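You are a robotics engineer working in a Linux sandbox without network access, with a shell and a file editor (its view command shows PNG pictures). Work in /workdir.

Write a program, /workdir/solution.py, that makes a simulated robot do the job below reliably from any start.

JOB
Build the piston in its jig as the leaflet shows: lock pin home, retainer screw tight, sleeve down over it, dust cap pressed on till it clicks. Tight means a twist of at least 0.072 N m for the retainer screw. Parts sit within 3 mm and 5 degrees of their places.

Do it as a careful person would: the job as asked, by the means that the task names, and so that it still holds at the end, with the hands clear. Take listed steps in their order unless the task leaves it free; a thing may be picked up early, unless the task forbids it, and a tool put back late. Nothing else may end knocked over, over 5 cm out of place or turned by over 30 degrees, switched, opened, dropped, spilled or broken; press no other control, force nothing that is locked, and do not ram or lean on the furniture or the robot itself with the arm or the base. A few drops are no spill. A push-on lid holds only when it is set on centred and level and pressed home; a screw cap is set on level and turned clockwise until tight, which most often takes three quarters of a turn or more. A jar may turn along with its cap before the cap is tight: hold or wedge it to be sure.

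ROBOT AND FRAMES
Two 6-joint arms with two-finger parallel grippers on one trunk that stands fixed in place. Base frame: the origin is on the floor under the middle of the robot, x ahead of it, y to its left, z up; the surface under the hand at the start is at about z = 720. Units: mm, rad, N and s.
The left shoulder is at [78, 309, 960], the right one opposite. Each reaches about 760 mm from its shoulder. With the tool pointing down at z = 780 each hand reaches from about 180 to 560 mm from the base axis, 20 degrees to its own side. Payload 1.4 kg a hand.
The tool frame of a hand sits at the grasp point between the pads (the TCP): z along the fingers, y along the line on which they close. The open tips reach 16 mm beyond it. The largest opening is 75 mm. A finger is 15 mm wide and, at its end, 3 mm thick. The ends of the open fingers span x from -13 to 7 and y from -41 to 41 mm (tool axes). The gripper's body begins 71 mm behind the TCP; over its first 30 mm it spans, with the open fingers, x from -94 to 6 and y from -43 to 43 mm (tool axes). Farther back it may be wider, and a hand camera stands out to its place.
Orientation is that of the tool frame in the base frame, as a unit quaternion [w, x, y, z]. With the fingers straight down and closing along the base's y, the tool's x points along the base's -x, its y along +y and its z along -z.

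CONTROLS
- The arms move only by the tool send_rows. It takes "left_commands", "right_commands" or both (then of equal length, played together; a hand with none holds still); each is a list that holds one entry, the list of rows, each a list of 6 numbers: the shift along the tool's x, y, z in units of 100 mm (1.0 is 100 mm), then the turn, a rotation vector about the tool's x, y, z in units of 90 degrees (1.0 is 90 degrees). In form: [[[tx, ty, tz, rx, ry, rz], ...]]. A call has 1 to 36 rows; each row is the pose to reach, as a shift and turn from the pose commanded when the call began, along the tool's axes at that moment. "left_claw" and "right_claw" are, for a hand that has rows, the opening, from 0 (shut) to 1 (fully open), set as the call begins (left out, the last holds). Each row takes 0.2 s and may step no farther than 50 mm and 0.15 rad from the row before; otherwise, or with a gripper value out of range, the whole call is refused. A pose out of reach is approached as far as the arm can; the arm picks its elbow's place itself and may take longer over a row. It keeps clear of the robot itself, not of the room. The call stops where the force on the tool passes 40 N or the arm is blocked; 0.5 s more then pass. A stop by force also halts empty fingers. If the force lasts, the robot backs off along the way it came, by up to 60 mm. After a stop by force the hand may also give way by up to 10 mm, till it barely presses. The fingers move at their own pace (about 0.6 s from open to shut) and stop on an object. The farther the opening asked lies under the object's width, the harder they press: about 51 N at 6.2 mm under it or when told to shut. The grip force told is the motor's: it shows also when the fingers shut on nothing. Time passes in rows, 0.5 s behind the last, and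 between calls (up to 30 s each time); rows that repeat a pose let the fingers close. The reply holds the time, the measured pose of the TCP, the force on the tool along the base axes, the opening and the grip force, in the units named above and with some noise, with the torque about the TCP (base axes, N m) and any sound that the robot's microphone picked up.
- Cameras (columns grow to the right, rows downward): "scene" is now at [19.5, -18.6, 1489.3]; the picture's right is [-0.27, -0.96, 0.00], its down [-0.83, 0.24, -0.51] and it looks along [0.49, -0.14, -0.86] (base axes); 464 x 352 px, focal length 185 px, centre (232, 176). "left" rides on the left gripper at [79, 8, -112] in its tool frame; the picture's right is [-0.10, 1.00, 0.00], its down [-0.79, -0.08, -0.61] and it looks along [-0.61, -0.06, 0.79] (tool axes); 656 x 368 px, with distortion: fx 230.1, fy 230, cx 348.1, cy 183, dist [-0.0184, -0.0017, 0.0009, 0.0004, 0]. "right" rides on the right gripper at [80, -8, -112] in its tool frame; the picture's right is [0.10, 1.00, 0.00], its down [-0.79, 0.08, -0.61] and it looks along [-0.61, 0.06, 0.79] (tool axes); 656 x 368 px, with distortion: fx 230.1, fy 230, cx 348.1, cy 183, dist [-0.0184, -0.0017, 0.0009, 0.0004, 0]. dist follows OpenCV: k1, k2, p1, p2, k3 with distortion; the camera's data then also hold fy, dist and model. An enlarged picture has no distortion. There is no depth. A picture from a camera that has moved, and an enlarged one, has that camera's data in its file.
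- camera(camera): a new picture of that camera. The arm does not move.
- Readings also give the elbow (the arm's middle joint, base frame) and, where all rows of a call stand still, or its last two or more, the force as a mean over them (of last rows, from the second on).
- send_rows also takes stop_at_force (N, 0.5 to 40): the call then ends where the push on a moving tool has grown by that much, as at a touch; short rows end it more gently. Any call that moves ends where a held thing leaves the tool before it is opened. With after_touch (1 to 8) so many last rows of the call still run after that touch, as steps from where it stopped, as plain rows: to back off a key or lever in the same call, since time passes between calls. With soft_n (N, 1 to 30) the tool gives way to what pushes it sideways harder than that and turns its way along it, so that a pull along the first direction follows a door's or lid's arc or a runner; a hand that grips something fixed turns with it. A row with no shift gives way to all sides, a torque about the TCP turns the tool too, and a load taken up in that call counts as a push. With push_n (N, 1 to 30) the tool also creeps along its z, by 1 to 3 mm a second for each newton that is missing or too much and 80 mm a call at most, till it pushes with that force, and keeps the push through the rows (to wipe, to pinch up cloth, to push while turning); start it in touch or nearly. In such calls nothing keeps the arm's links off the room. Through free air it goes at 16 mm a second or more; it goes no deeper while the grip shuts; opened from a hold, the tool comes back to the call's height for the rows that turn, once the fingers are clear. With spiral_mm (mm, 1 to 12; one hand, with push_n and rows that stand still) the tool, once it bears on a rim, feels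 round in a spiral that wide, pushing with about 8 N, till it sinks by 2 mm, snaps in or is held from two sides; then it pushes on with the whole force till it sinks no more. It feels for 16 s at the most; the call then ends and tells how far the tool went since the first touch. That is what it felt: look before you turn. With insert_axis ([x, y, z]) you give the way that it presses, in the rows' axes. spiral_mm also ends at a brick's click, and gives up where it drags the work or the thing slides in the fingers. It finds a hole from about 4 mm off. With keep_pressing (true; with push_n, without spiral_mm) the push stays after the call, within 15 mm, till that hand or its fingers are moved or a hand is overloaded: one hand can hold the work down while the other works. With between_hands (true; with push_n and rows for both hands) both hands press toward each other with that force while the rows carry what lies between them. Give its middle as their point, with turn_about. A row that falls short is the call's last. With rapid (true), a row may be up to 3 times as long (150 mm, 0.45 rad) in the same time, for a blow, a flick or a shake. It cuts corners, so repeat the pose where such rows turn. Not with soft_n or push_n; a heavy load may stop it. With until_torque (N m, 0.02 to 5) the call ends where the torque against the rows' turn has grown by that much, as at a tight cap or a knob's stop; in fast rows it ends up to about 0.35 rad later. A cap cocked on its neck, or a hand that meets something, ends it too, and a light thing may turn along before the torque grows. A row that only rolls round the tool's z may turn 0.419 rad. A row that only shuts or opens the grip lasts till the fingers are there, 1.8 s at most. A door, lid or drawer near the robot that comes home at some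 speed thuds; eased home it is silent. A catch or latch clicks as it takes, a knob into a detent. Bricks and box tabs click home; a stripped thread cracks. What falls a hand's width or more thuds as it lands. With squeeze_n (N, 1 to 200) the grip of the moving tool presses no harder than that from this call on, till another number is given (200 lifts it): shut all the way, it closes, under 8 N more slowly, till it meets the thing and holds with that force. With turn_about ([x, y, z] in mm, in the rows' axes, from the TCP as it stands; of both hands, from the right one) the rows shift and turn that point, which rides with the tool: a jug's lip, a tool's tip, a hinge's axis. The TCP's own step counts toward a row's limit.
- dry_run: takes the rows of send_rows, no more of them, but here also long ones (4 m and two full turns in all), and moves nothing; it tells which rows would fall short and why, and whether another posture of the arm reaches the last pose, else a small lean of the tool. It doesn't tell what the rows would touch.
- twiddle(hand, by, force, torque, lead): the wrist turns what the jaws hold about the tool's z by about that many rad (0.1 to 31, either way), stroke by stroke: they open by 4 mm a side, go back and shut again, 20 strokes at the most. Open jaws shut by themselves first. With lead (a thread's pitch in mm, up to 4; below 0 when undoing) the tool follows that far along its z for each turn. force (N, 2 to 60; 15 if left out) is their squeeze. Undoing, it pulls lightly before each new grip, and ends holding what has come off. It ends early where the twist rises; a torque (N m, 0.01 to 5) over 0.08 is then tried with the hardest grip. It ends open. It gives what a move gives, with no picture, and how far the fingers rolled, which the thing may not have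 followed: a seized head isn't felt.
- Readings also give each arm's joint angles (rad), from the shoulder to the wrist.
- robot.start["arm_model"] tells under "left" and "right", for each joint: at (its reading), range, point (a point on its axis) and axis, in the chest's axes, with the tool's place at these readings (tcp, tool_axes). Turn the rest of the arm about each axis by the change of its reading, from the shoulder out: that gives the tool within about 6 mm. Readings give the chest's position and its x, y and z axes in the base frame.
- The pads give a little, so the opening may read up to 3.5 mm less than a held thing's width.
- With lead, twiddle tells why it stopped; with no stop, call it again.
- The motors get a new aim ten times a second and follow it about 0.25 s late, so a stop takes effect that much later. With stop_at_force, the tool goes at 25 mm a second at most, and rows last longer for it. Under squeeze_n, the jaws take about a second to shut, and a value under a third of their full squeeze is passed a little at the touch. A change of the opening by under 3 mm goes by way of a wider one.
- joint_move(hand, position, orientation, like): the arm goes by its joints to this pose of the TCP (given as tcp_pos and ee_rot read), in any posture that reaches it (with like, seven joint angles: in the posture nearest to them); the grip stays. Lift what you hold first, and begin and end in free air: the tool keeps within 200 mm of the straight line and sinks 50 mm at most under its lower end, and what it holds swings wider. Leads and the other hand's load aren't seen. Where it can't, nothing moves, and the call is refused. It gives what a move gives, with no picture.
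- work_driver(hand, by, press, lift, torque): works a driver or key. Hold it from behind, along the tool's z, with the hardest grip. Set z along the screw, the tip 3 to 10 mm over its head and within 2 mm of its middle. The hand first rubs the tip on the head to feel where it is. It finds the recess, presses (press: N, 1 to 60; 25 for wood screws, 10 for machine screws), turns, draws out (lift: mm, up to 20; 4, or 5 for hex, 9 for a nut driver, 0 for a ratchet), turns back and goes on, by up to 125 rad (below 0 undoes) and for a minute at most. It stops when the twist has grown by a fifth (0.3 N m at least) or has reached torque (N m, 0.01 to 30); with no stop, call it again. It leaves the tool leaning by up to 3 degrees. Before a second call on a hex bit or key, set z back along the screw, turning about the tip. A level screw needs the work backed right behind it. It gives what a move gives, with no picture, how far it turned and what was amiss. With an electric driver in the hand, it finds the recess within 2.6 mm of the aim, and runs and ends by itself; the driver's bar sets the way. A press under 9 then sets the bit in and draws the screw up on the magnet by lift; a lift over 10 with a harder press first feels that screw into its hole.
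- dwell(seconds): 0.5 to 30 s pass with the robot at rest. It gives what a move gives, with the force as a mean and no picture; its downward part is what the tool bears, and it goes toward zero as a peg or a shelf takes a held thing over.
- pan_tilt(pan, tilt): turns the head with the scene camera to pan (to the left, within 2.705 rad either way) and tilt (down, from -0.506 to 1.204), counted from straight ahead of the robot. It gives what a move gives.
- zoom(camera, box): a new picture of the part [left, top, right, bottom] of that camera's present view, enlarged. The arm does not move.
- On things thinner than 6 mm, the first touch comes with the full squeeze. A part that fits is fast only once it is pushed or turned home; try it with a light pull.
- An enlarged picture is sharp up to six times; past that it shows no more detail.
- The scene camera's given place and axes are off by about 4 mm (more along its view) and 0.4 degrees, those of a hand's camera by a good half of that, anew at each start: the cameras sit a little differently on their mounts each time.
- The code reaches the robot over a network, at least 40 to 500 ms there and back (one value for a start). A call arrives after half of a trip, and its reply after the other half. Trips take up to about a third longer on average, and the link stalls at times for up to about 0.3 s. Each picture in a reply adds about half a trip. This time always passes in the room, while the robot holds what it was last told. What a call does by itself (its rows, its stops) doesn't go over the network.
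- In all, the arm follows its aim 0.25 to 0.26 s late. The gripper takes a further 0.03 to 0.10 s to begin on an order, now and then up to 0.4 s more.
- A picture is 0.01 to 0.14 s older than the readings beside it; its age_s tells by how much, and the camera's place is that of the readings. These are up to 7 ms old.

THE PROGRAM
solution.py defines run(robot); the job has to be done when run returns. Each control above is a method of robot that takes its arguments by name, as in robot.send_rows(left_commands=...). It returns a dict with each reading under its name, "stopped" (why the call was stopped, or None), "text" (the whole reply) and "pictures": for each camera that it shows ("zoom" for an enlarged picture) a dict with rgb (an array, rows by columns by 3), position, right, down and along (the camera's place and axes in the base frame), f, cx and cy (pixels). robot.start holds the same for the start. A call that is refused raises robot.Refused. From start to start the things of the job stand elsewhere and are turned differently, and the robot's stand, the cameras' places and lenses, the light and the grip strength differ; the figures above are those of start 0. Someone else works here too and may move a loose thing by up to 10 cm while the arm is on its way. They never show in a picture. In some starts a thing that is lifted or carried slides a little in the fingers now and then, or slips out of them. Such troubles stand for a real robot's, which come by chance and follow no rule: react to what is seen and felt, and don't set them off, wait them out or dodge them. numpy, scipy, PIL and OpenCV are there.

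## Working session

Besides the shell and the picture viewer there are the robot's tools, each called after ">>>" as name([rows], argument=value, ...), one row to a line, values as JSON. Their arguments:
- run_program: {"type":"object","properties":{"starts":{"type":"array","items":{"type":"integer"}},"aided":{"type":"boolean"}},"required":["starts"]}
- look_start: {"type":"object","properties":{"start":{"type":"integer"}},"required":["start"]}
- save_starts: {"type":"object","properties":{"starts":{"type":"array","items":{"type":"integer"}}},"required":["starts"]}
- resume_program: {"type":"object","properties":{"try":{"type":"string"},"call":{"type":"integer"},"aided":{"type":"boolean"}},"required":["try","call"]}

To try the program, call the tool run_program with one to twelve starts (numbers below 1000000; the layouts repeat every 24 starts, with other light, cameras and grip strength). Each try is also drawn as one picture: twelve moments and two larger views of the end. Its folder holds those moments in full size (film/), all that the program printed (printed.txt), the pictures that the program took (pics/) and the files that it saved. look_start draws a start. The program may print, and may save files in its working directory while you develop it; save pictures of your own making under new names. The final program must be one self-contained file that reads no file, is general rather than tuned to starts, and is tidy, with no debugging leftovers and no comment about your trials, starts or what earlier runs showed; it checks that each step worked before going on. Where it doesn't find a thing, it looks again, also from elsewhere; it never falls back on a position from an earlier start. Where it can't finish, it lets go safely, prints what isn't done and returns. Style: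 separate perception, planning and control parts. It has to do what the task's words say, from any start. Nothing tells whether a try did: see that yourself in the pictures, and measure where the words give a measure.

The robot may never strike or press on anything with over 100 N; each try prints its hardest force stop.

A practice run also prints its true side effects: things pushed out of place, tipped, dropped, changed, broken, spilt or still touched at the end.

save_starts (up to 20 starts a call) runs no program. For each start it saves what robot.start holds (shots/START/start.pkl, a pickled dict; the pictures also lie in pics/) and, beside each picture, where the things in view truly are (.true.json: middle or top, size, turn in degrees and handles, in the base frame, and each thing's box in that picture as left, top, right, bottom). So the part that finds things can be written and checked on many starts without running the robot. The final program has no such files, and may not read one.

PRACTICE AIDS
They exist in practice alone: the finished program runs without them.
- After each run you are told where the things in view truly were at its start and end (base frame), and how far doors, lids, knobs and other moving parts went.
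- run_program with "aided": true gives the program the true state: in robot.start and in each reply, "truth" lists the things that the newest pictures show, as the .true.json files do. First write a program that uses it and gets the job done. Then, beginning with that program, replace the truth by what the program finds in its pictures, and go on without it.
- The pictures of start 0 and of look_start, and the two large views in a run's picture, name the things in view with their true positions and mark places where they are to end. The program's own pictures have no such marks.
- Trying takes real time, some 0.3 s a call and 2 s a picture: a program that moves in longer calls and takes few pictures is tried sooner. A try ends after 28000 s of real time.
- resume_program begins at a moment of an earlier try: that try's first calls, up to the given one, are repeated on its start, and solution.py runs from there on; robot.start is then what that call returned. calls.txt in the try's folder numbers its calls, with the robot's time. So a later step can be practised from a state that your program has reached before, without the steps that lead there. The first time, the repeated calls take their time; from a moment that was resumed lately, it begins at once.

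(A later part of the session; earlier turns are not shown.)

```bash
cd /workdir; cat src/50_arm.py src/60_cell.py
```

```text
# ======================================================================================================
# Control
# ======================================================================================================

OPEN = 75.0


def camera_pose(picture):
    axes = np.transpose([picture[key] for key in ("right", "down", "along")])
    return frame(Rotation.from_matrix(axes).as_matrix(), picture["position"])


class Arm:
    """An arm and its gripper. It keeps track of what was commanded, and allows for the joints' friction and droop."""

    BAND = np.array([0.22, 1.3, 0.7, 0.75, 0.65, 0.7]) * DEG
    RUN_UP = np.array([0.55, 0.7, 0.7, 1.0, 1.0, 1.0]) * DEG
    JITTER = np.array([0.07, 0.13, 0.13, 0.17, 0.17, 0.08]) * DEG
    SHAKE = np.array([0, 0, 0, 1.6, 1.6, 2.0]) * DEG
    STIFFNESS = np.array([80, 80, 80, 5, 5, 5]) * 1e3

    def __init__(self, robot, side):
        start = robot.start
        self.robot, self.side = robot, side
        chest = frame(np.transpose(start["chest axes"]), start["chest position"])
        self.kinematics = Kinematics(start["arm_model"][side], chest)
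        self.lens = {key: start["pictures"][side][key] for key in ("f", "cx", "cy")}
        self.lens["size"] = np.array(start["pictures"][side]["rgb"].shape[1::-1])
        self.droop, self.band, self.play = np.zeros(6), self.BAND.copy(), np.zeros(6)
        self.aim = None
        self.load, self.grip = None, None
        self.clicked = False
        self.reserved = []
        self.other = None
        self.given_mount = inv(self.read(start)) @ camera_pose(start["pictures"][side])
        self.model = ArmModel(self.kinematics, self.given_mount)

    def read(self, reply):
        """Takes in the readings of a reply; gives the tool's pose as read."""
        w, *xyz = reply[self.side + "_ee_rot"]
        T = frame(Rotation.from_quat([*xyz, w]).as_matrix(), reply[self.side + "_tcp_pos"])
        self.q = self.kinematics.nearest(self.kinematics.from_readings(reply[self.side + "_joint angles"]), T)
        self.width = reply[self.side + "_gripper_width"]
        self.force = np.array(reply[self.side + "_force"])
        self.moment = np.array(reply[self.side + "_moment"])
        self.clicked |= any(sound in str(reply.get("heard")) for sound in ("snap", "click"))
        return T

    def read_camera(self, picture):
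        """The camera's place in a picture shows whether the arm has crept since the last readings."""
        self.q = self.kinematics.nearest(self.q, camera_pose(picture) @ inv(self.given_mount))

    @property
    def is_empty(self):
        return self.width < 2

    @property
    def posture(self):
        """The joints' angles behind the play of their gears."""
        return self.q - self.play

    @property
    def tool(self):
        return self.model.tool(self.posture)

    @property
    def camera(self):
        return self.tool @ self.model.mount

    def reach_for(self, T):
        q = self.model.solve(T)
        if (self.kinematics.slack(q) < -0.02).any():
            raise Trouble(f"the {self.side} arm cannot reach there")
        return q

    def jump(self, q):
        """Goes to a posture by the robot's own joint move, which also makes the command known again."""
        T = self.kinematics.pose(q + self.droop)
        x, y, z, w = Rotation.from_matrix(T[:3, :3]).as_quat()
        before = self.q
        self.read(self.robot.joint_move(hand=self.side, position=T[:3, 3].tolist(), orientation=[w, x, y, z],
                                        like=self.kinematics.to_readings(q + self.droop)))
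        self.aim = q + self.droop
        self.play = np.clip(self.play + self.q - before, -self.model.SLACK, self.model.SLACK)

    def send(self, aims, opening=None, **options):
        """Commands the postures, one a row. Raises Trouble if the robot stops the call or the load is lost."""
        rows = [self.aim]
        for aim in aims:
            step = untwist(inv(self.kinematics.pose(rows[-1])) @ self.kinematics.pose(aim))
            rows += list(np.linspace(rows[-1], aim, int(max(norm(step[:3]) / 46, norm(step[3:]) / 0.135)) + 2)[1:])
        if opening is not None:
            options[self.side + "_claw"] = float(np.clip(opening / OPEN, 0, 1))
        for chunk in np.array_split(np.array(rows[1:]), (len(rows) + 34) // 36):
            steps = untwist(inv(self.kinematics.pose(self.aim)) @ self.kinematics.pose(chunk))
            commands = [(steps / np.repeat([100, np.pi / 2], 3)).tolist()]
            reply = self.robot.send_rows(**{self.side + "_commands": commands}, **options)
            q = self.q
            for self.aim in chunk:
                moved = np.clip(q, self.aim - self.droop - self.band, self.aim - self.droop + self.band)
                q, self.play = moved, np.clip(self.play + moved - q, -self.model.SLACK, self.model.SLACK)
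            self.read(reply)
            cut_short = reply["stopped"] or "out of reach" in reply["text"] and "out of reach"
            if cut_short:
                self.start_afresh(reply)
            if self.load and self.is_empty:
                raise Trouble(f"the {self.load} slipped out of the fingers")
            if cut_short:
                raise Stopped(f"the {self.side} arm was stopped: {cut_short}")

    def start_afresh(self, reply):
        """After a stop the robot has changed the commands of both arms; this makes them known again."""
        self.other.read(reply)
        for arm, q in ((self, self.q), (self.other, self.other.q)):
            arm.aim = q
            with contextlib.suppress(self.robot.Refused):
                arm.jump(q)

    def aim_for(self, q, ways):
        """The command under which joints that come along these ways end at q; a way of 0 leaves a joint stuck."""
        return q + self.droop + ways * (self.band + self.model.SLACK) + (ways == 0) * self.play

    def strain(self, q, point, force):
        """By how much the joints give way when a point of the tool presses with that force."""
        return force @ self.kinematics.jacobian(q, point)[:3] / self.STIFFNESS

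    def note_lag(self, goal, ways):
        """Learns droop and friction from where joints that came along these ways through free air have stopped."""
        lag = (goal - self.posture) * (ways != 0)
        lag *= np.where(abs(lag) > 2.5 * self.JITTER, 0.8, 0.45)
        band = np.clip(self.band + 0.4 * ways * lag, 0.5 * self.BAND, 1.8 * self.BAND)
        self.droop, self.band = self.droop + lag - ways * (band - self.band), band
        strain = self.aim - self.q
        self.droop = np.clip(self.droop, strain - 1.5 * self.band, strain + 1.5 * self.band)

    def follow(self, postures, speed=200.0, free=True, press=np.zeros(3), **options):
        """Moves through the postures at about that speed (mm/s), easing in and out; gives the joints' last ways.

        free says that it touches nothing; press is a force that the fingertips keep up on the way.
        """
        path = np.vstack([self.posture, postures])
        legs = np.diff(path, axis=0)
        lengths = norm(legs * LEVERS, axis=1) + 1e-6
        along = np.r_[0, np.cumsum(lengths)]
        t = np.linspace(0, 1, int(along[-1] / (0.2 * speed) * 1.25) + 4)[1:]
        stations = along[-1] * (t - 0.1 * np.sin(2 * np.pi * t))
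        leg = np.minimum(np.searchsorted(along, stations) - 1, len(legs) - 1)
        rows = path[leg] + legs[leg] * ((stations - along[leg]) / lengths[leg])[:, None]
        ways = np.sign(legs) * (abs(legs) * len(legs) > 0.6 * self.JITTER + 0.1 * DEG)
        strain = np.array([self.strain(q, 14 * Z, press) for q in rows]) if press.any() else 0
        self.send(self.aim_for(rows, ways[leg]) + strain, **options)
        if free:
            self.note_lag(path[-1], (abs(legs[-1]) * len(legs) > self.RUN_UP) * ways[-1])
        return ways[-1]

    def line(self, T, speed=60.0, free=True, **options):
        """Moves the tool straight to a pose."""
        start = self.tool
        poses = between(start, T, int(norm(T[:3, 3] - start[:3, 3]) / 15) + 1)[1:]
        self.follow(self.reach_for(poses), speed, free, **options)

    def nudge(self, steps, ways):
        """Sets single joints anew: each backs off and creeps along its way to its goal, while the others stick."""
        ways = ways * (steps != 0)
        goal = self.posture + steps
        back = ways * np.maximum(self.RUN_UP + 2 * self.model.SLACK, ways * steps)
        aims = [self.aim_for(goal - back, -ways)] * 2 + list(self.aim_for(np.linspace(goal - back, goal, 7), ways))
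        self.send(aims)
        self.note_lag(goal, ways)

    def lead_joint(self, point, way):
        """The joint that alone carries a point of the tool most nearly along a way, and its turn for each mm of it."""
        J = self.kinematics.jacobian(self.posture, point)[:3]
        lead = np.argmax(abs(way @ unit(J.T).T) * (norm(J, axis=0) > 120) + [0, 0.05, 0, 0, 0, 0])
        return lead, 1 / (way @ J[:, lead])

    def miss(self, T, point, way, gap, tolerance):
        """How far the tool is from standing a gap before the pose T on the lead joint's arc, and each joint's effect.

        Both count in units of the tolerance, which is a distance and an angle.
        """
        lead, rate = self.lead_joint(point, way)
        now = self.model.tool(self.posture + np.eye(6)[lead] * rate * gap)
        J = self.kinematics.jacobian(self.posture, point)
        miss = np.r_[place(T, point) - place(now, point), rotation_vector(T[:3, :3] @ now[:3, :3].T)]
        weights = np.diag(1 / np.repeat(tolerance, 3))
        weights[:3, :3] -= np.outer(unit(J[:3, lead]), unit(J[:3, lead])) * (1 / tolerance[0] - 0.3)
        return weights @ miss, weights @ J

    def line_up(self, T, point, way, gap, tolerance, content=1.0, tries=10):
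        """Sets the tool so that one joint alone can carry it into the pose T. Gives whether it had to move."""
        for attempt in range(tries):
            miss, J = self.miss(T, point, way, gap, tolerance)
            if max(norm(miss[:3]), norm(miss[3:])) < (1 + 0.06 * attempt if attempt else content):
                return attempt > 0
            if norm(miss[:3]) * tolerance[0] > 5 or norm(miss[3:]) * tolerance[1] > 2 * DEG:
                lead, rate = self.lead_joint(point, way)
                self.line(self.model.tool(self.reach_for(T) - np.eye(6)[lead] * rate * gap))
            else:
                along = way @ unit(self.kinematics.jacobian(self.posture, point)[:3].T).T
                self.nudge(best_steps(J, miss, self.JITTER), np.where(abs(along) > 0.25, np.sign(along), 1))
        return True

    def advance(self, T, point, way, beyond=0.0, free=False):
        """Turns the lead joint alone, until a point of the tool is as far along the way as T has it, or beyond."""
        lead, rate = self.lead_joint(point, way)
        steps = np.eye(6)[lead] * rate * (self.behind(T, point, way) + beyond)
        goal = self.posture + steps
        self.send(self.aim_for(np.linspace(self.posture, goal, 7), np.sign(steps)))
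        if free:
            self.note_lag(goal, np.sign(steps))

    def lean(self, T, point, force, shake=False, rows=5):
        """Goes for the pose T and, where a point of the tool is held up, presses there with that force and no other."""
        goal = self.reach_for(T)
        strain = self.strain(self.posture, point, force)
        ways = np.clip((goal - self.posture + strain) / (0.25 * DEG), -1, 1)
        aim = self.aim_for(goal, ways) + strain
        phases = np.arange(8)[:, None] * np.pi / 2 + [0, 0, 0, 0, 1.6, 0.8]
        self.send([*np.linspace(self.aim, aim, rows + 1)[1:], *(aim + self.SHAKE * np.sin(phases))[:8 * shake], aim])

    def feed(self, T, point, way, limit, stride=9.0, enough=1.0, until_click=False):
        """Works a point of the tool along a way to the pose T. Where it sticks, it is pressed and urged onto the axis."""
        least, level, aside = self.behind(T, point, way), 0, np.zeros(3)
        forces = [0, 1.2, 2, 2, *np.geomspace(3, limit, 2 + round(limit / 5)), limit]
        for _ in range(45):
            if least < enough or level == len(forces) or until_click and self.clicked:
                break
            force = min(forces[level], limit)
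            try:
                self.lean(shift(-way * max(least - (4 if level else stride), -1)) @ T, point, force * way + aside, level > 1)
            except Stopped:
                break
            off = place(T, point) - place(self.tool, point)
            gain = least - way @ off
            if gain > 1.5 or way @ off < enough:
                least, level, aside = way @ off, max(level - (gain > 7), 0), 0.3 * aside
            else:
                level += 1
                aside = aside + 0.3 * (off - way * (way @ off)) * (level > 1)
                aside *= min(1, 0.8 * max(force, 1) / max(norm(aside), 1e-6))

    def twist_felt(self, point, ways):
        """The tool's twist about the upright through a point (N m): the mean of the reading and of what the joints' strain shows."""
        J = self.kinematics.jacobian(self.posture, point)[[0, 1, 2, 5]] / self.STIFFNESS / self.JITTER
        strain = (self.aim - self.q - self.droop - ways * self.band) / self.JITTER
        read = np.cross(self.tool[:3, :3] @ point, self.force)[2] - 1000 * self.moment[2]
        return (np.linalg.lstsq(J.T, strain, rcond=None)[0][3] + read) / 2000

    def behind(self, T, point, way):
        return way @ (place(T, point) - place(self.tool, point))

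    def relax(self, **options):
        """Takes the strain out of the joints where they stand."""
        self.send(np.linspace(self.aim, self.q + self.droop, 4)[1:], **options)

    def set_jaws(self, opening, **options):
        self.send([self.q + self.droop] * 7, opening, **options)

    def open_wide(self):
        if self.width < OPEN - 1:
            self.set_jaws(OPEN)


def best_steps(J, miss, jitter):
    """The turns of at most four joints that are expected to leave the least of a miss."""
    best, least = None, np.inf
    for count in (1, 2, 3, 4):
        for chosen in map(list, itertools.combinations(range(6), count)):
            steps = np.zeros(6)
            steps[chosen] = np.linalg.lstsq(J[:, chosen], miss, rcond=None)[0]
            left = np.sum((miss - J @ steps) ** 2) + np.sum((J * jitter)[:, chosen] ** 2)
            if left < least:
                best, least = steps, left
    return best
class Cell:
    """The robot at its bench: what it knows, and the moves that all steps share."""

    def __init__(self, robot):
        self.bench = Bench()
        self.arms = [Arm(robot, side) for side in ("left", "right")]
        self.arms[0].other, self.arms[1].other = self.arms[::-1]
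        self.eyes = Eyes(robot, self.bench, self.arms)
        self.planner = Planner(self.bench, self.arms)
        self.grasps = GraspPlanner(self.planner)

    def parking(self, arm):
        return arm.kinematics.solve(shift([250, np.copysign(450, arm.kinematics.base[1]), 990]) @ DOWN)

    def go(self, arm, q, speed=220.0):
        if norm((q - arm.posture) * LEVERS) > 3:
            arm.follow(self.planner.route(arm, q), speed)

    def park(self, arm):
        if norm((self.parking(arm) - arm.posture) * LEVERS) > 40:
            self.go(arm, self.parking(arm), 260)

    def park_both(self):
        for arm in sorted(self.arms, key=lambda arm: -arm.tool[2, 3]):
            self.park(arm)

    def watch(self, arm, target, but):
        """Brings a hand to where it sees the target; gives a list with that hand, or an empty one."""
        for _ in range(2):
            q = self.planner.lookout(arm, target, but)
            with contextlib.suppress(NoWay):
                if q is not None:
                    self.go(arm, q)
                    return [arm]
        return []

    def wake(self):
        """Finds the things, and learns where the hands truly are."""
        for arm in self.arms:
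            arm.jump(self.parking(arm))
            arm.open_wide()
            self.eyes.fit_mount(arm)
        for pan in (0.0, -0.15, 0.15):
            self.eyes.face_bench(pan)
            self.eyes.survey()
            if all(name in self.bench.poses for name in ("jig", "driver")):
                break
        if "jig" not in self.bench.poses:
            raise Trouble("the jig is not to be found")
        jig = self.bench.poses["jig"]
        self.bench.poses["jig"] = shift([*jig[:2, 3], TABLE]) @ spin(Z, bearing(jig[:3, 0]))
        for arm in self.arms:
            self.calibrate(arm)
            self.park(arm)

    def calibrate(self, arm, count=8):
        """Shows the jig to a hand's camera from postures that differ as much as they can."""
        target = place(self.bench.poses["jig"], 45 * Z)
        sights = arm.model.sights
        for _ in range(3 * count):
            if len(sights) >= count:
                return
            first = len(sights) < 2
            q, eyes = self.planner.viewpoints(arm, target, (250, 330) if first else (190, 280), 58 if first else 40, but=["jig"])
            way = unit(eyes - target)
            q = q[(way[:, 2] > 0.35) & (way[:, 2] < 0.9) & (way[:, 0] < 0.3)]
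            apart = norm((q[:, None] - ([s[0] for s in sights] or [arm.posture])) * [1.5, 1, 1, 1, 1, 0.6], axis=2).min(1)
            order = np.argsort(-apart if sights else apart)
            with contextlib.suppress(Trouble):
                if len(order):
                    arm.follow(self.planner.route(arm, q[self.planner.random.choice(order[:4])], 55 if first else 30), 260)
                    self.eyes.sight_jig(arm, (45, 28, 20, 14)[min(len(sights), 3)])
        raise Trouble(f"the {arm.side} camera does not make out the jig")

    def overlook(self, target, distances, but=()):
        """Brings a hand over a spot on the table; gives that hand, if one can get there."""
        arm, q = self.planner.overlook(target, distances, but)
        with contextlib.suppress(NoWay):
            if arm:
                self.park(arm.other)
                arm.open_wide()
                self.go(arm, q)
                return arm
        return None

    def search(self, name):
        """Looks for a loose part with the head's camera, then with the hands', first where the head cannot see."""
        bench, eyes = self.bench, self.eyes
        self.park_both()
        view = eyes.survey_again()
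        eyes.mark_unchanged(view, name)
        if self.follow_up(name, eyes.likely_poses(view, name)[:4]):
            return
        x, y = grid(*(np.arange(low, high, 20.0) for low, high in AREA.T))
        spots = np.c_[x, y, np.full(len(x), TABLE + 8)]
        near = norm(spots[:, None] - spots[::3], axis=2) < 90
        chance = np.where(view.screened(spots), 10.0, 1.0) * (np.min([p.distance(spots + 5 * Z) for p in bench.prisms()], 0) > 0)
        chance *= 1 + 19 * (norm(spots - eyes.last_seen.get(name, 0), axis=1) < 160)
        for _ in range(9):
            around = near[:, (chance @ near).argmax()]
            target = np.average(spots[around], 0, chance[around] + 1e-9)
            chance[around] *= 0.5
            arm = self.overlook(target, (220, 330))
            if arm:
                view = eyes.look(arm, target, 130)
                chance[view.inside(view.project(spots), 30) & ~view.screened(spots) & (norm(spots - target, axis=1) < 150)] *= 0.05
                eyes.mark_known(view, name)
                if self.follow_up(name, eyes.likely_poses(view, name)[:1]):
                    return
        raise Trouble(f"the {name} is not to be found")

    def follow_up(self, name, poses):
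        """Takes a close look at each place where a part may lie; gives whether it was found."""
        for T in poses:
            self.bench.poses[name] = T
            arm = self.overlook(self.bench.middle(name), (170, 240), [name])
            if arm and self.eyes.examine(arm, name, fallen=True):
                return True
            self.eyes.forget(name, refuted=True)
        return False
```

```bash
cd /workdir; cat src/61_handling.py src/62_fitting.py src/70_job.py
```

```text
class Handling:
    """Picks parts up and lays them down."""

    SIGHTS = (50, 65, 80, 95, GraspPlanner.LIFT)

    def __init__(self, cell):
        self.cell, self.bench, self.eyes, self.planner = cell, cell.bench, cell.eyes, cell.planner
        self.move, self.origin = None, None

    def fetch(self, part):
        """Ends with the part in a hand that can seat it; gives that hand's move."""
        for _ in range(7):
            move = self.approach(part)
            self.pick_up(move)
            if move.seats:
                return move
            self.lay_down(move, move.goal)
            if move.topples:
                self.eyes.forget(move.part.name)
        raise Trouble(f"the {part.name} does not come to lie so that it can be taken")

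    def approach(self, part):
        """Chooses a move and looks at its part from above, until the look bears the choice out."""
        for _ in range(5):
            if part.name not in self.bench.poses:
                self.cell.search(part.name)
            move = self.cell.grasps.choose(part)
            arm, name = move.arm, move.part.name
            believed = move.tool_on(self.bench.poses[name])
            self.hover(arm, believed, move.opening)
            if not self.eyes.examine(arm, name):
                self.eyes.forget(name)
                self.cell.search(name)
                continue
            change = untwist(inv(believed) @ move.tool_on(self.bench.poses[name]))
            if norm(change[:3]) < 12 and norm(change[3:]) < 6 * DEG:
                return move
        raise Trouble(f"the {part.name} is not to be found")

    def hover(self, arm, T, least):
        """Brings a hand over the pose T, with the jaws wide open for a free view if there is room for that."""
        self.cell.park(arm.other)
        above = arm.model.solve(np.array([raised(T, height) for height in self.SIGHTS]))
        opening = OPEN if self.planner.clearance(arm, above[:-1], OPEN).max() > 7 else least
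        if abs(arm.width - opening) > 3:
            arm.set_jaws(opening)
        self.cell.go(arm, above[np.minimum(self.planner.clearance(arm, above), 7).argmax()])

    def pick_up(self, move):
        arm, name, tips = move.arm, move.part.name, 12 * Z
        T = move.tool_on(self.bench.poses[name])
        arm.line(raised(T, GraspPlanner.LIFT), opening=move.opening)
        arm.line(raised(T, 12), 40)
        self.eyes.refine(arm, name)
        T = move.tool_on(self.bench.poses[name])
        way = unit(T[:3, 3] - raised(T, 1)[:3, 3])
        for attempt in range(5):
            if attempt:
                arm.line(raised(T, 16), 40)
            arm.line(raised(T, 1), 30)
            if arm.behind(T, tips, way) > 1:
                arm.advance(T, tips, way, -0.3)
            if norm(place(arm.tool, tips) - place(T, tips)) < move.hold.leeway * (1 + 0.15 * attempt):
                break
        arm.set_jaws(0, squeeze_n=move.part.squeeze)
        if not -4.5 < arm.width - move.hold.width < 2.5:
            self.let_go(arm, move.opening)
            raise Trouble(f"the fingers did not shut on the {name} as they should")
        del self.bench.poses[name]
        self.move, self.origin = move, T @ inv(move.grasp)
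        grip = inv(arm.tool) @ self.origin
        arm.load, arm.grip = name, shift(-place(grip @ move.grasp, tips) * Y) @ grip
        arm.line(shift(GraspPlanner.LIFT * Z) @ arm.tool, 40, False)
        self.eyes.check_grip(arm)

    def let_go(self, arm, opening):
        """Opens the fingers and draws them away from what they held."""
        arm.relax()
        if arm.load:
            self.bench.poses[arm.load] = arm.tool @ arm.grip
        arm.load = None
        arm.set_jaws(opening)
        arm.line(raised(arm.tool, GraspPlanner.LIFT + 10), 40, False)

    def lay_down(self, move, goal):
        arm, grasps = move.arm, self.cell.grasps
        self.cell.go(arm, arm.reach_for(shift(grasps.LIFT * Z) @ grasps.letting_go(move, goal)), 150)
        self.eyes.check_grip(arm)
        arm.line(shift(-Z) @ grasps.letting_go(move, goal), 30, False)
        self.let_go(arm, min(move.opening, move.hold.width + 18))
        self.bench.poses[move.part.name] = goal

    def free_hands(self):
        """Puts back what a hand holds, and draws the hands away from the things; gives where a lost part fell."""
        fell = None
        for arm in self.cell.arms:
            arm.reserved = []
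            if arm.load and arm.is_empty:
                fell = place(arm.tool @ arm.grip, KINDS[arm.load].middle)
                self.eyes.last_seen[arm.load] = np.r_[fell[:2], TABLE]
                arm.load = None
            if arm.load and self.planner.clearance(arm, arm.posture)[0] > -1:
                self.lay_down(self.move, self.origin)
            elif arm.load or self.planner.clearance(arm, arm.posture)[0] < 5:
                self.let_go(arm, arm.width + 12 * bool(arm.load or not arm.is_empty))
        return fell
class Insertion:
    """Sets the part that a hand holds into its seat, up to where the fingers have to let go."""

    GAP = 5.5

    def __init__(self, cell, move):
        self.cell, self.arm, self.part = cell, move.arm, move.part
        self.turn = inv(cell.bench.seat(move.part)) @ move.goal
        self.way = move.goal[:3, :3] @ move.part.inward
        self.observers = []

    def tool_at(self, distance):
        return self.part.before(self.cell.bench.seat(self.part) @ self.turn, distance) @ inv(self.arm.grip)

    @property
    def tip(self):
        return place(self.arm.grip, self.part.tip)

    @property
    def short(self):
        return self.part.let_go_at(self.arm.grip)

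    @property
    def left(self):
        """How far the part still has to go."""
        return self.arm.behind(self.tool_at(0), self.tip, self.way)

    @property
    def aside(self):
        """How far its tip is beside the seat's axis."""
        return norm(np.cross(place(self.tool_at(0), self.tip) - place(self.arm.tool, self.tip), self.way))

    def has_entered(self):
        return self.left < max(self.part.entry - 2, min(self.short + 1.2, self.part.entry - 0.3)) and self.aside < 6

    def measure(self):
        cell, arm = self.cell, self.arm
        cell.eyes.measure(arm, self.observers, self.part)
        if cell.planner.clearance(arm, arm.reach_for(self.tool_at(self.short)), extra=NO_BALLS, alone=True)[0] < -1.5:
            raise Trouble(f"the {self.part.name} has turned too far in the fingers")

    def carry_out(self):
        """Gives the hands that then see the part."""
        cell, arm, part = self.cell, self.arm, self.part
        if not self.has_entered():
            cell.go(arm, arm.reach_for(self.tool_at(part.entry + 14)), 150)
        arm.reserved = [arm.reach_for(self.tool_at(part.short))]
        self.observers = cell.watch(arm.other, place(self.tool_at(part.entry + 3), self.tip), [part.on])
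        arm.reserved = []
        for _ in range(7):
            if not self.has_entered():
                self.enter()
            if self.work_in():
                return [arm, *self.observers]
            self.withdraw()
        raise Trouble(f"the {part.name} does not go in")

    def work_in(self):
        """Feeds the part on as long as it is seen to be on its way in; gives whether the fingers may let go."""
        arm, part = self.arm, self.part
        hopeful = self.has_entered()
        for _ in range(3):
            before = self.left
            if hopeful:
                arm.feed(self.tool_at(self.short), self.tip, self.way, part.force)
            stuck = hopeful and self.left > max(before - 0.5, self.short + 1)
            arm.relax()
            self.measure()
            if self.left < self.short + part.slack and (self.has_entered() or self.aside < part.tolerance[0]):
                return True
            hopeful = self.has_entered() or self.left < part.entry + 1.5 and self.aside < 2.5 * part.tolerance[0]
            if stuck or not hopeful:
                break
        return False

    def enter(self):
        arm, part = self.arm, self.part
        for content in (1, 1.4, 1.8, 2.2):
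            self.measure()
            if not arm.line_up(self.tool_at(max(part.entry - 0.7, self.short)), self.tip, self.way, self.GAP, part.tolerance, content):
                break
        for beyond in (1.0, 3.0):
            if not self.has_entered():
                arm.advance(self.tool_at(max(part.entry - 4, self.short)), self.tip, self.way, beyond)

    def withdraw(self):
        arm, part = self.arm, self.part
        if self.left < part.entry - 4:
            arm.feed(self.tool_at(part.entry - 4), self.tip, -self.way, part.force, enough=3.0)
        arm.relax()
        arm.line(self.tool_at(part.entry + self.GAP + 4), 30, False)


def push_home(cell, part, limit, beyond):
    """Pushes a part into its seat with shut fingers, with up to that force or till it clicks; gives the hand."""
    now = cell.bench.poses[part.name]
    seat = now @ shift(part.inward * cell.bench.misfit(part)[0])
    move = cell.grasps.choose_push(part, seat)
    arm, way, tips = move.arm, seat[:3, :3] @ part.inward, place(inv(move.grasp), part.shown)
    cell.park(arm.other)
    arm.set_jaws(0, squeeze_n=25)
    cell.go(arm, arm.reach_for(part.before(now, 12) @ move.grasp), 150)
    cell.eyes.set_true(arm)
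    arm.line_up(now @ move.grasp, tips, way, 8, (1.2, 2 * DEG))
    arm.feed(part.before(seat, -beyond) @ move.grasp, tips, way, limit, 6.0, until_click=True)
    arm.relax()
    arm.line(part.before(seat, 25) @ move.grasp, 40, False)
    return arm


class Tightening:
    """Turns the screw home with the fingertips, stroke by stroke; they slide on its head before harm is done."""

    SQUEEZE, OPENING = 46, 21.0
    FREE_TWIST, TIGHT_TWIST = 0.06, 0.06

    def __init__(self, cell):
        self.cell = cell
        self.seat = shift(cell.bench.seat(PARTS["screw"])[:3, 3])
        self.axis = cell.bench.poses["jig"][:3, 3]
        self.arm, long = cell.grasps.choose_stroke(self.seat, cell.arms, 14)
        short = cell.grasps.choose_stroke(self.seat, [self.arm], 6)[1]
        self.long, self.short = inv(self.seat) @ long, inv(self.seat) @ short
        self.drift = np.zeros(3)

    def carry_out(self):
        """Gives the hand, once three of the last four strokes have met the twist of a tight screw."""
        cell, arm = self.cell, self.arm
        cell.park(arm.other)
        arm.set_jaws(self.OPENING)
        cell.go(arm, arm.reach_for(shift(25 * Z) @ self.seat @ self.long[0]), 150)
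        stroke, free, tight, missed = self.long, [self.FREE_TWIST] * 2, [], 0
        arm.line(shift(7 * Z) @ self.seat @ stroke[0], 40)
        for _ in range(60):
            self.seat = cell.eyes.gauge_stack([arm])
            met = self.turn(stroke)
            missed = missed + 1 if met is None else 0
            if met is not None:
                tight.append(met > np.median(free) + self.TIGHT_TWIST)
                free += [met] * (not tight[-1])
            if missed == 4 or sum(tight[-4:]) >= 3:
                break
            stroke = self.short if missed or any(tight[-2:]) else self.long
            self.hover_to(self.seat @ stroke[0])
        arm.line(shift(30 * Z) @ arm.tool, 40, False)
        if sum(tight[-4:]) < 3:
            raise Trouble("the screw does not come tight")
        return arm

    def hover_to(self, T):
        """Takes the open fingers round the screw's head to just over a pose."""
        now, axis = self.arm.tool, self.seat[:3, 3]
        poses = between(now, T, 12)
        tips = place(inv(T), axis)
        poses[:, :3, 3] = axis + 5 * Z - poses[:, :3, :3] @ tips
        self.arm.follow(self.arm.reach_for(poses), 280)

    def turn(self, stroke):
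        """One stroke, which ends on the jig's axis. Gives the twist at its end, or None if the fingers lost the head."""
        arm, poses, level = self.arm, self.seat @ stroke, np.array([1, 1, 0])
        tips = place(inv(poses[0]), self.seat[:3, 3])
        arm.line_up(poses[0], tips, -Z, 4, (1.2, 3 * DEG))
        for beyond in (0.8, 1.5):
            if arm.behind(poses[0], tips, -Z) > 1.2:
                arm.advance(poses[0], tips, -Z, beyond)
        share = np.arange(len(poses))[:, None] / (len(self.long) - 1)
        way = (self.axis - self.seat[:3, 3]) * level - self.drift
        met = None
        with contextlib.suppress(Stopped):
            arm.set_jaws(0, squeeze_n=self.SQUEEZE)
            if arm.width > 6.2:
                ways = arm.follow(arm.reach_for(shift(share * way) @ poses), 220, False, press=-2 * Z)
                self.drift += 0.4 * (place(arm.tool, tips) - self.axis) * level * (stroke is self.long)
                met = -arm.twist_felt(tips, ways) if arm.width > 5.5 else None
        arm.set_jaws(self.OPENING)
        return met
# ======================================================================================================
# The job
# ======================================================================================================

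class Job:
    """Mounts the parts one after the other, and looks after each try whether it worked."""

    TRIES = 6

    def __init__(self, robot):
        self.cell = Cell(robot)
        self.bench, self.eyes = self.cell.bench, self.cell.eyes
        self.handling = Handling(self.cell)
        self.troubles = (Trouble, robot.Refused)
        self.screw_is_tight = False
        self.finishes = {"pin": self.push_pin, "screw": self.tighten_screw, "cap": self.press_cap}

    def mount(self, part):
        upset = False
        for arm in self.cell.arms:
            arm.clicked = False
        for _ in range(self.TRIES):
            try:
                if upset:
                    self.recover(part)
                upset = False
                if self.work_on(part):
                    self.bench.mount(part)
                    return
            except self.troubles as trouble:
                print(f"{part.name}: {trouble}")
                self.cell.grasps.failures += [(arm, arm.posture) for arm in self.cell.arms]
                upset = True
        raise Trouble(f"the {part.name} is not home after {self.TRIES} tries")

    def work_on(self, part):
        """Does what is still to be done for a part; gives whether it is then home."""
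        finish = self.finishes.get(part.name)
        if not (self.bench.has_entered(part) if finish else self.bench.is_home(part)):
            move = self.handling.fetch(part)
            arms = Insertion(self.cell, move).carry_out()
            self.handling.let_go(move.arm, move.hold.width + 10)
            self.eyes.inspect(arms, part)
        if finish and not (self.bench.has_entered(part) and finish(part)):
            return False
        return self.bench.is_home(part)

    def recover(self, part):
        """Frees the hands, and looks at the seat if the part may be there; elsewhere it has to be looked for."""
        fell, seat = self.handling.free_hands(), self.bench.seat(part)
        if fell is not None and norm(np.cross(fell - seat[:3, 3], seat[:3, 2])) < 25:
            self.bench.poses[part.name] = seat
        if self.bench.misfit(part)[1] < 25 and self.bench.misfit(part)[0] < part.entry + 20:
            self.look_at(part, [])
        else:
            self.eyes.forget(part.name)

    def look_at(self, part, arms):
        """Measures a part at its seat with the given hands, where they are, and with the others from the side."""
        target = place(self.bench.poses[part.name], part.shown / 2)
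        for arm in [arm for arm in self.cell.arms if arm not in arms]:
            arms = arms + self.cell.watch(arm, target, [part.name, part.on])
        self.eyes.inspect(arms, part)

    def push_pin(self, part):
        if not self.bench.is_home(part):
            self.look_at(part, [push_home(self.cell, part, 5, 2.5)])
        return True

    def tighten_screw(self, part):
        if not self.screw_is_tight:
            arm = Tightening(self.cell).carry_out()
            self.screw_is_tight = True
            self.look_at(part, [arm])
        return True

    def press_cap(self, part):
        if not any(arm.clicked for arm in self.cell.arms):
            self.look_at(part, [push_home(self.cell, part, 22, 8)])
        return any(arm.clicked for arm in self.cell.arms)

    def withdraw(self):
        """Leaves the bench with empty hands."""
        for step in (self.handling.free_hands, self.handling.free_hands, self.cell.park_both):
            try:
                step()
            except self.troubles as trouble:
                print(f"While drawing the hands back: {trouble}")


def run(robot):
    job = Job(robot)
    try:
        job.cell.wake()
        for part in PARTS.values():
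            job.mount(part)
    except job.troubles as trouble:
        print(f"Giving up: {trouble}")
    job.withdraw()
    missing = [name for name in PARTS if name not in job.bench.mounted]
    print(f"Not done: {', '.join(missing)}" if missing else "The piston is built.")
```

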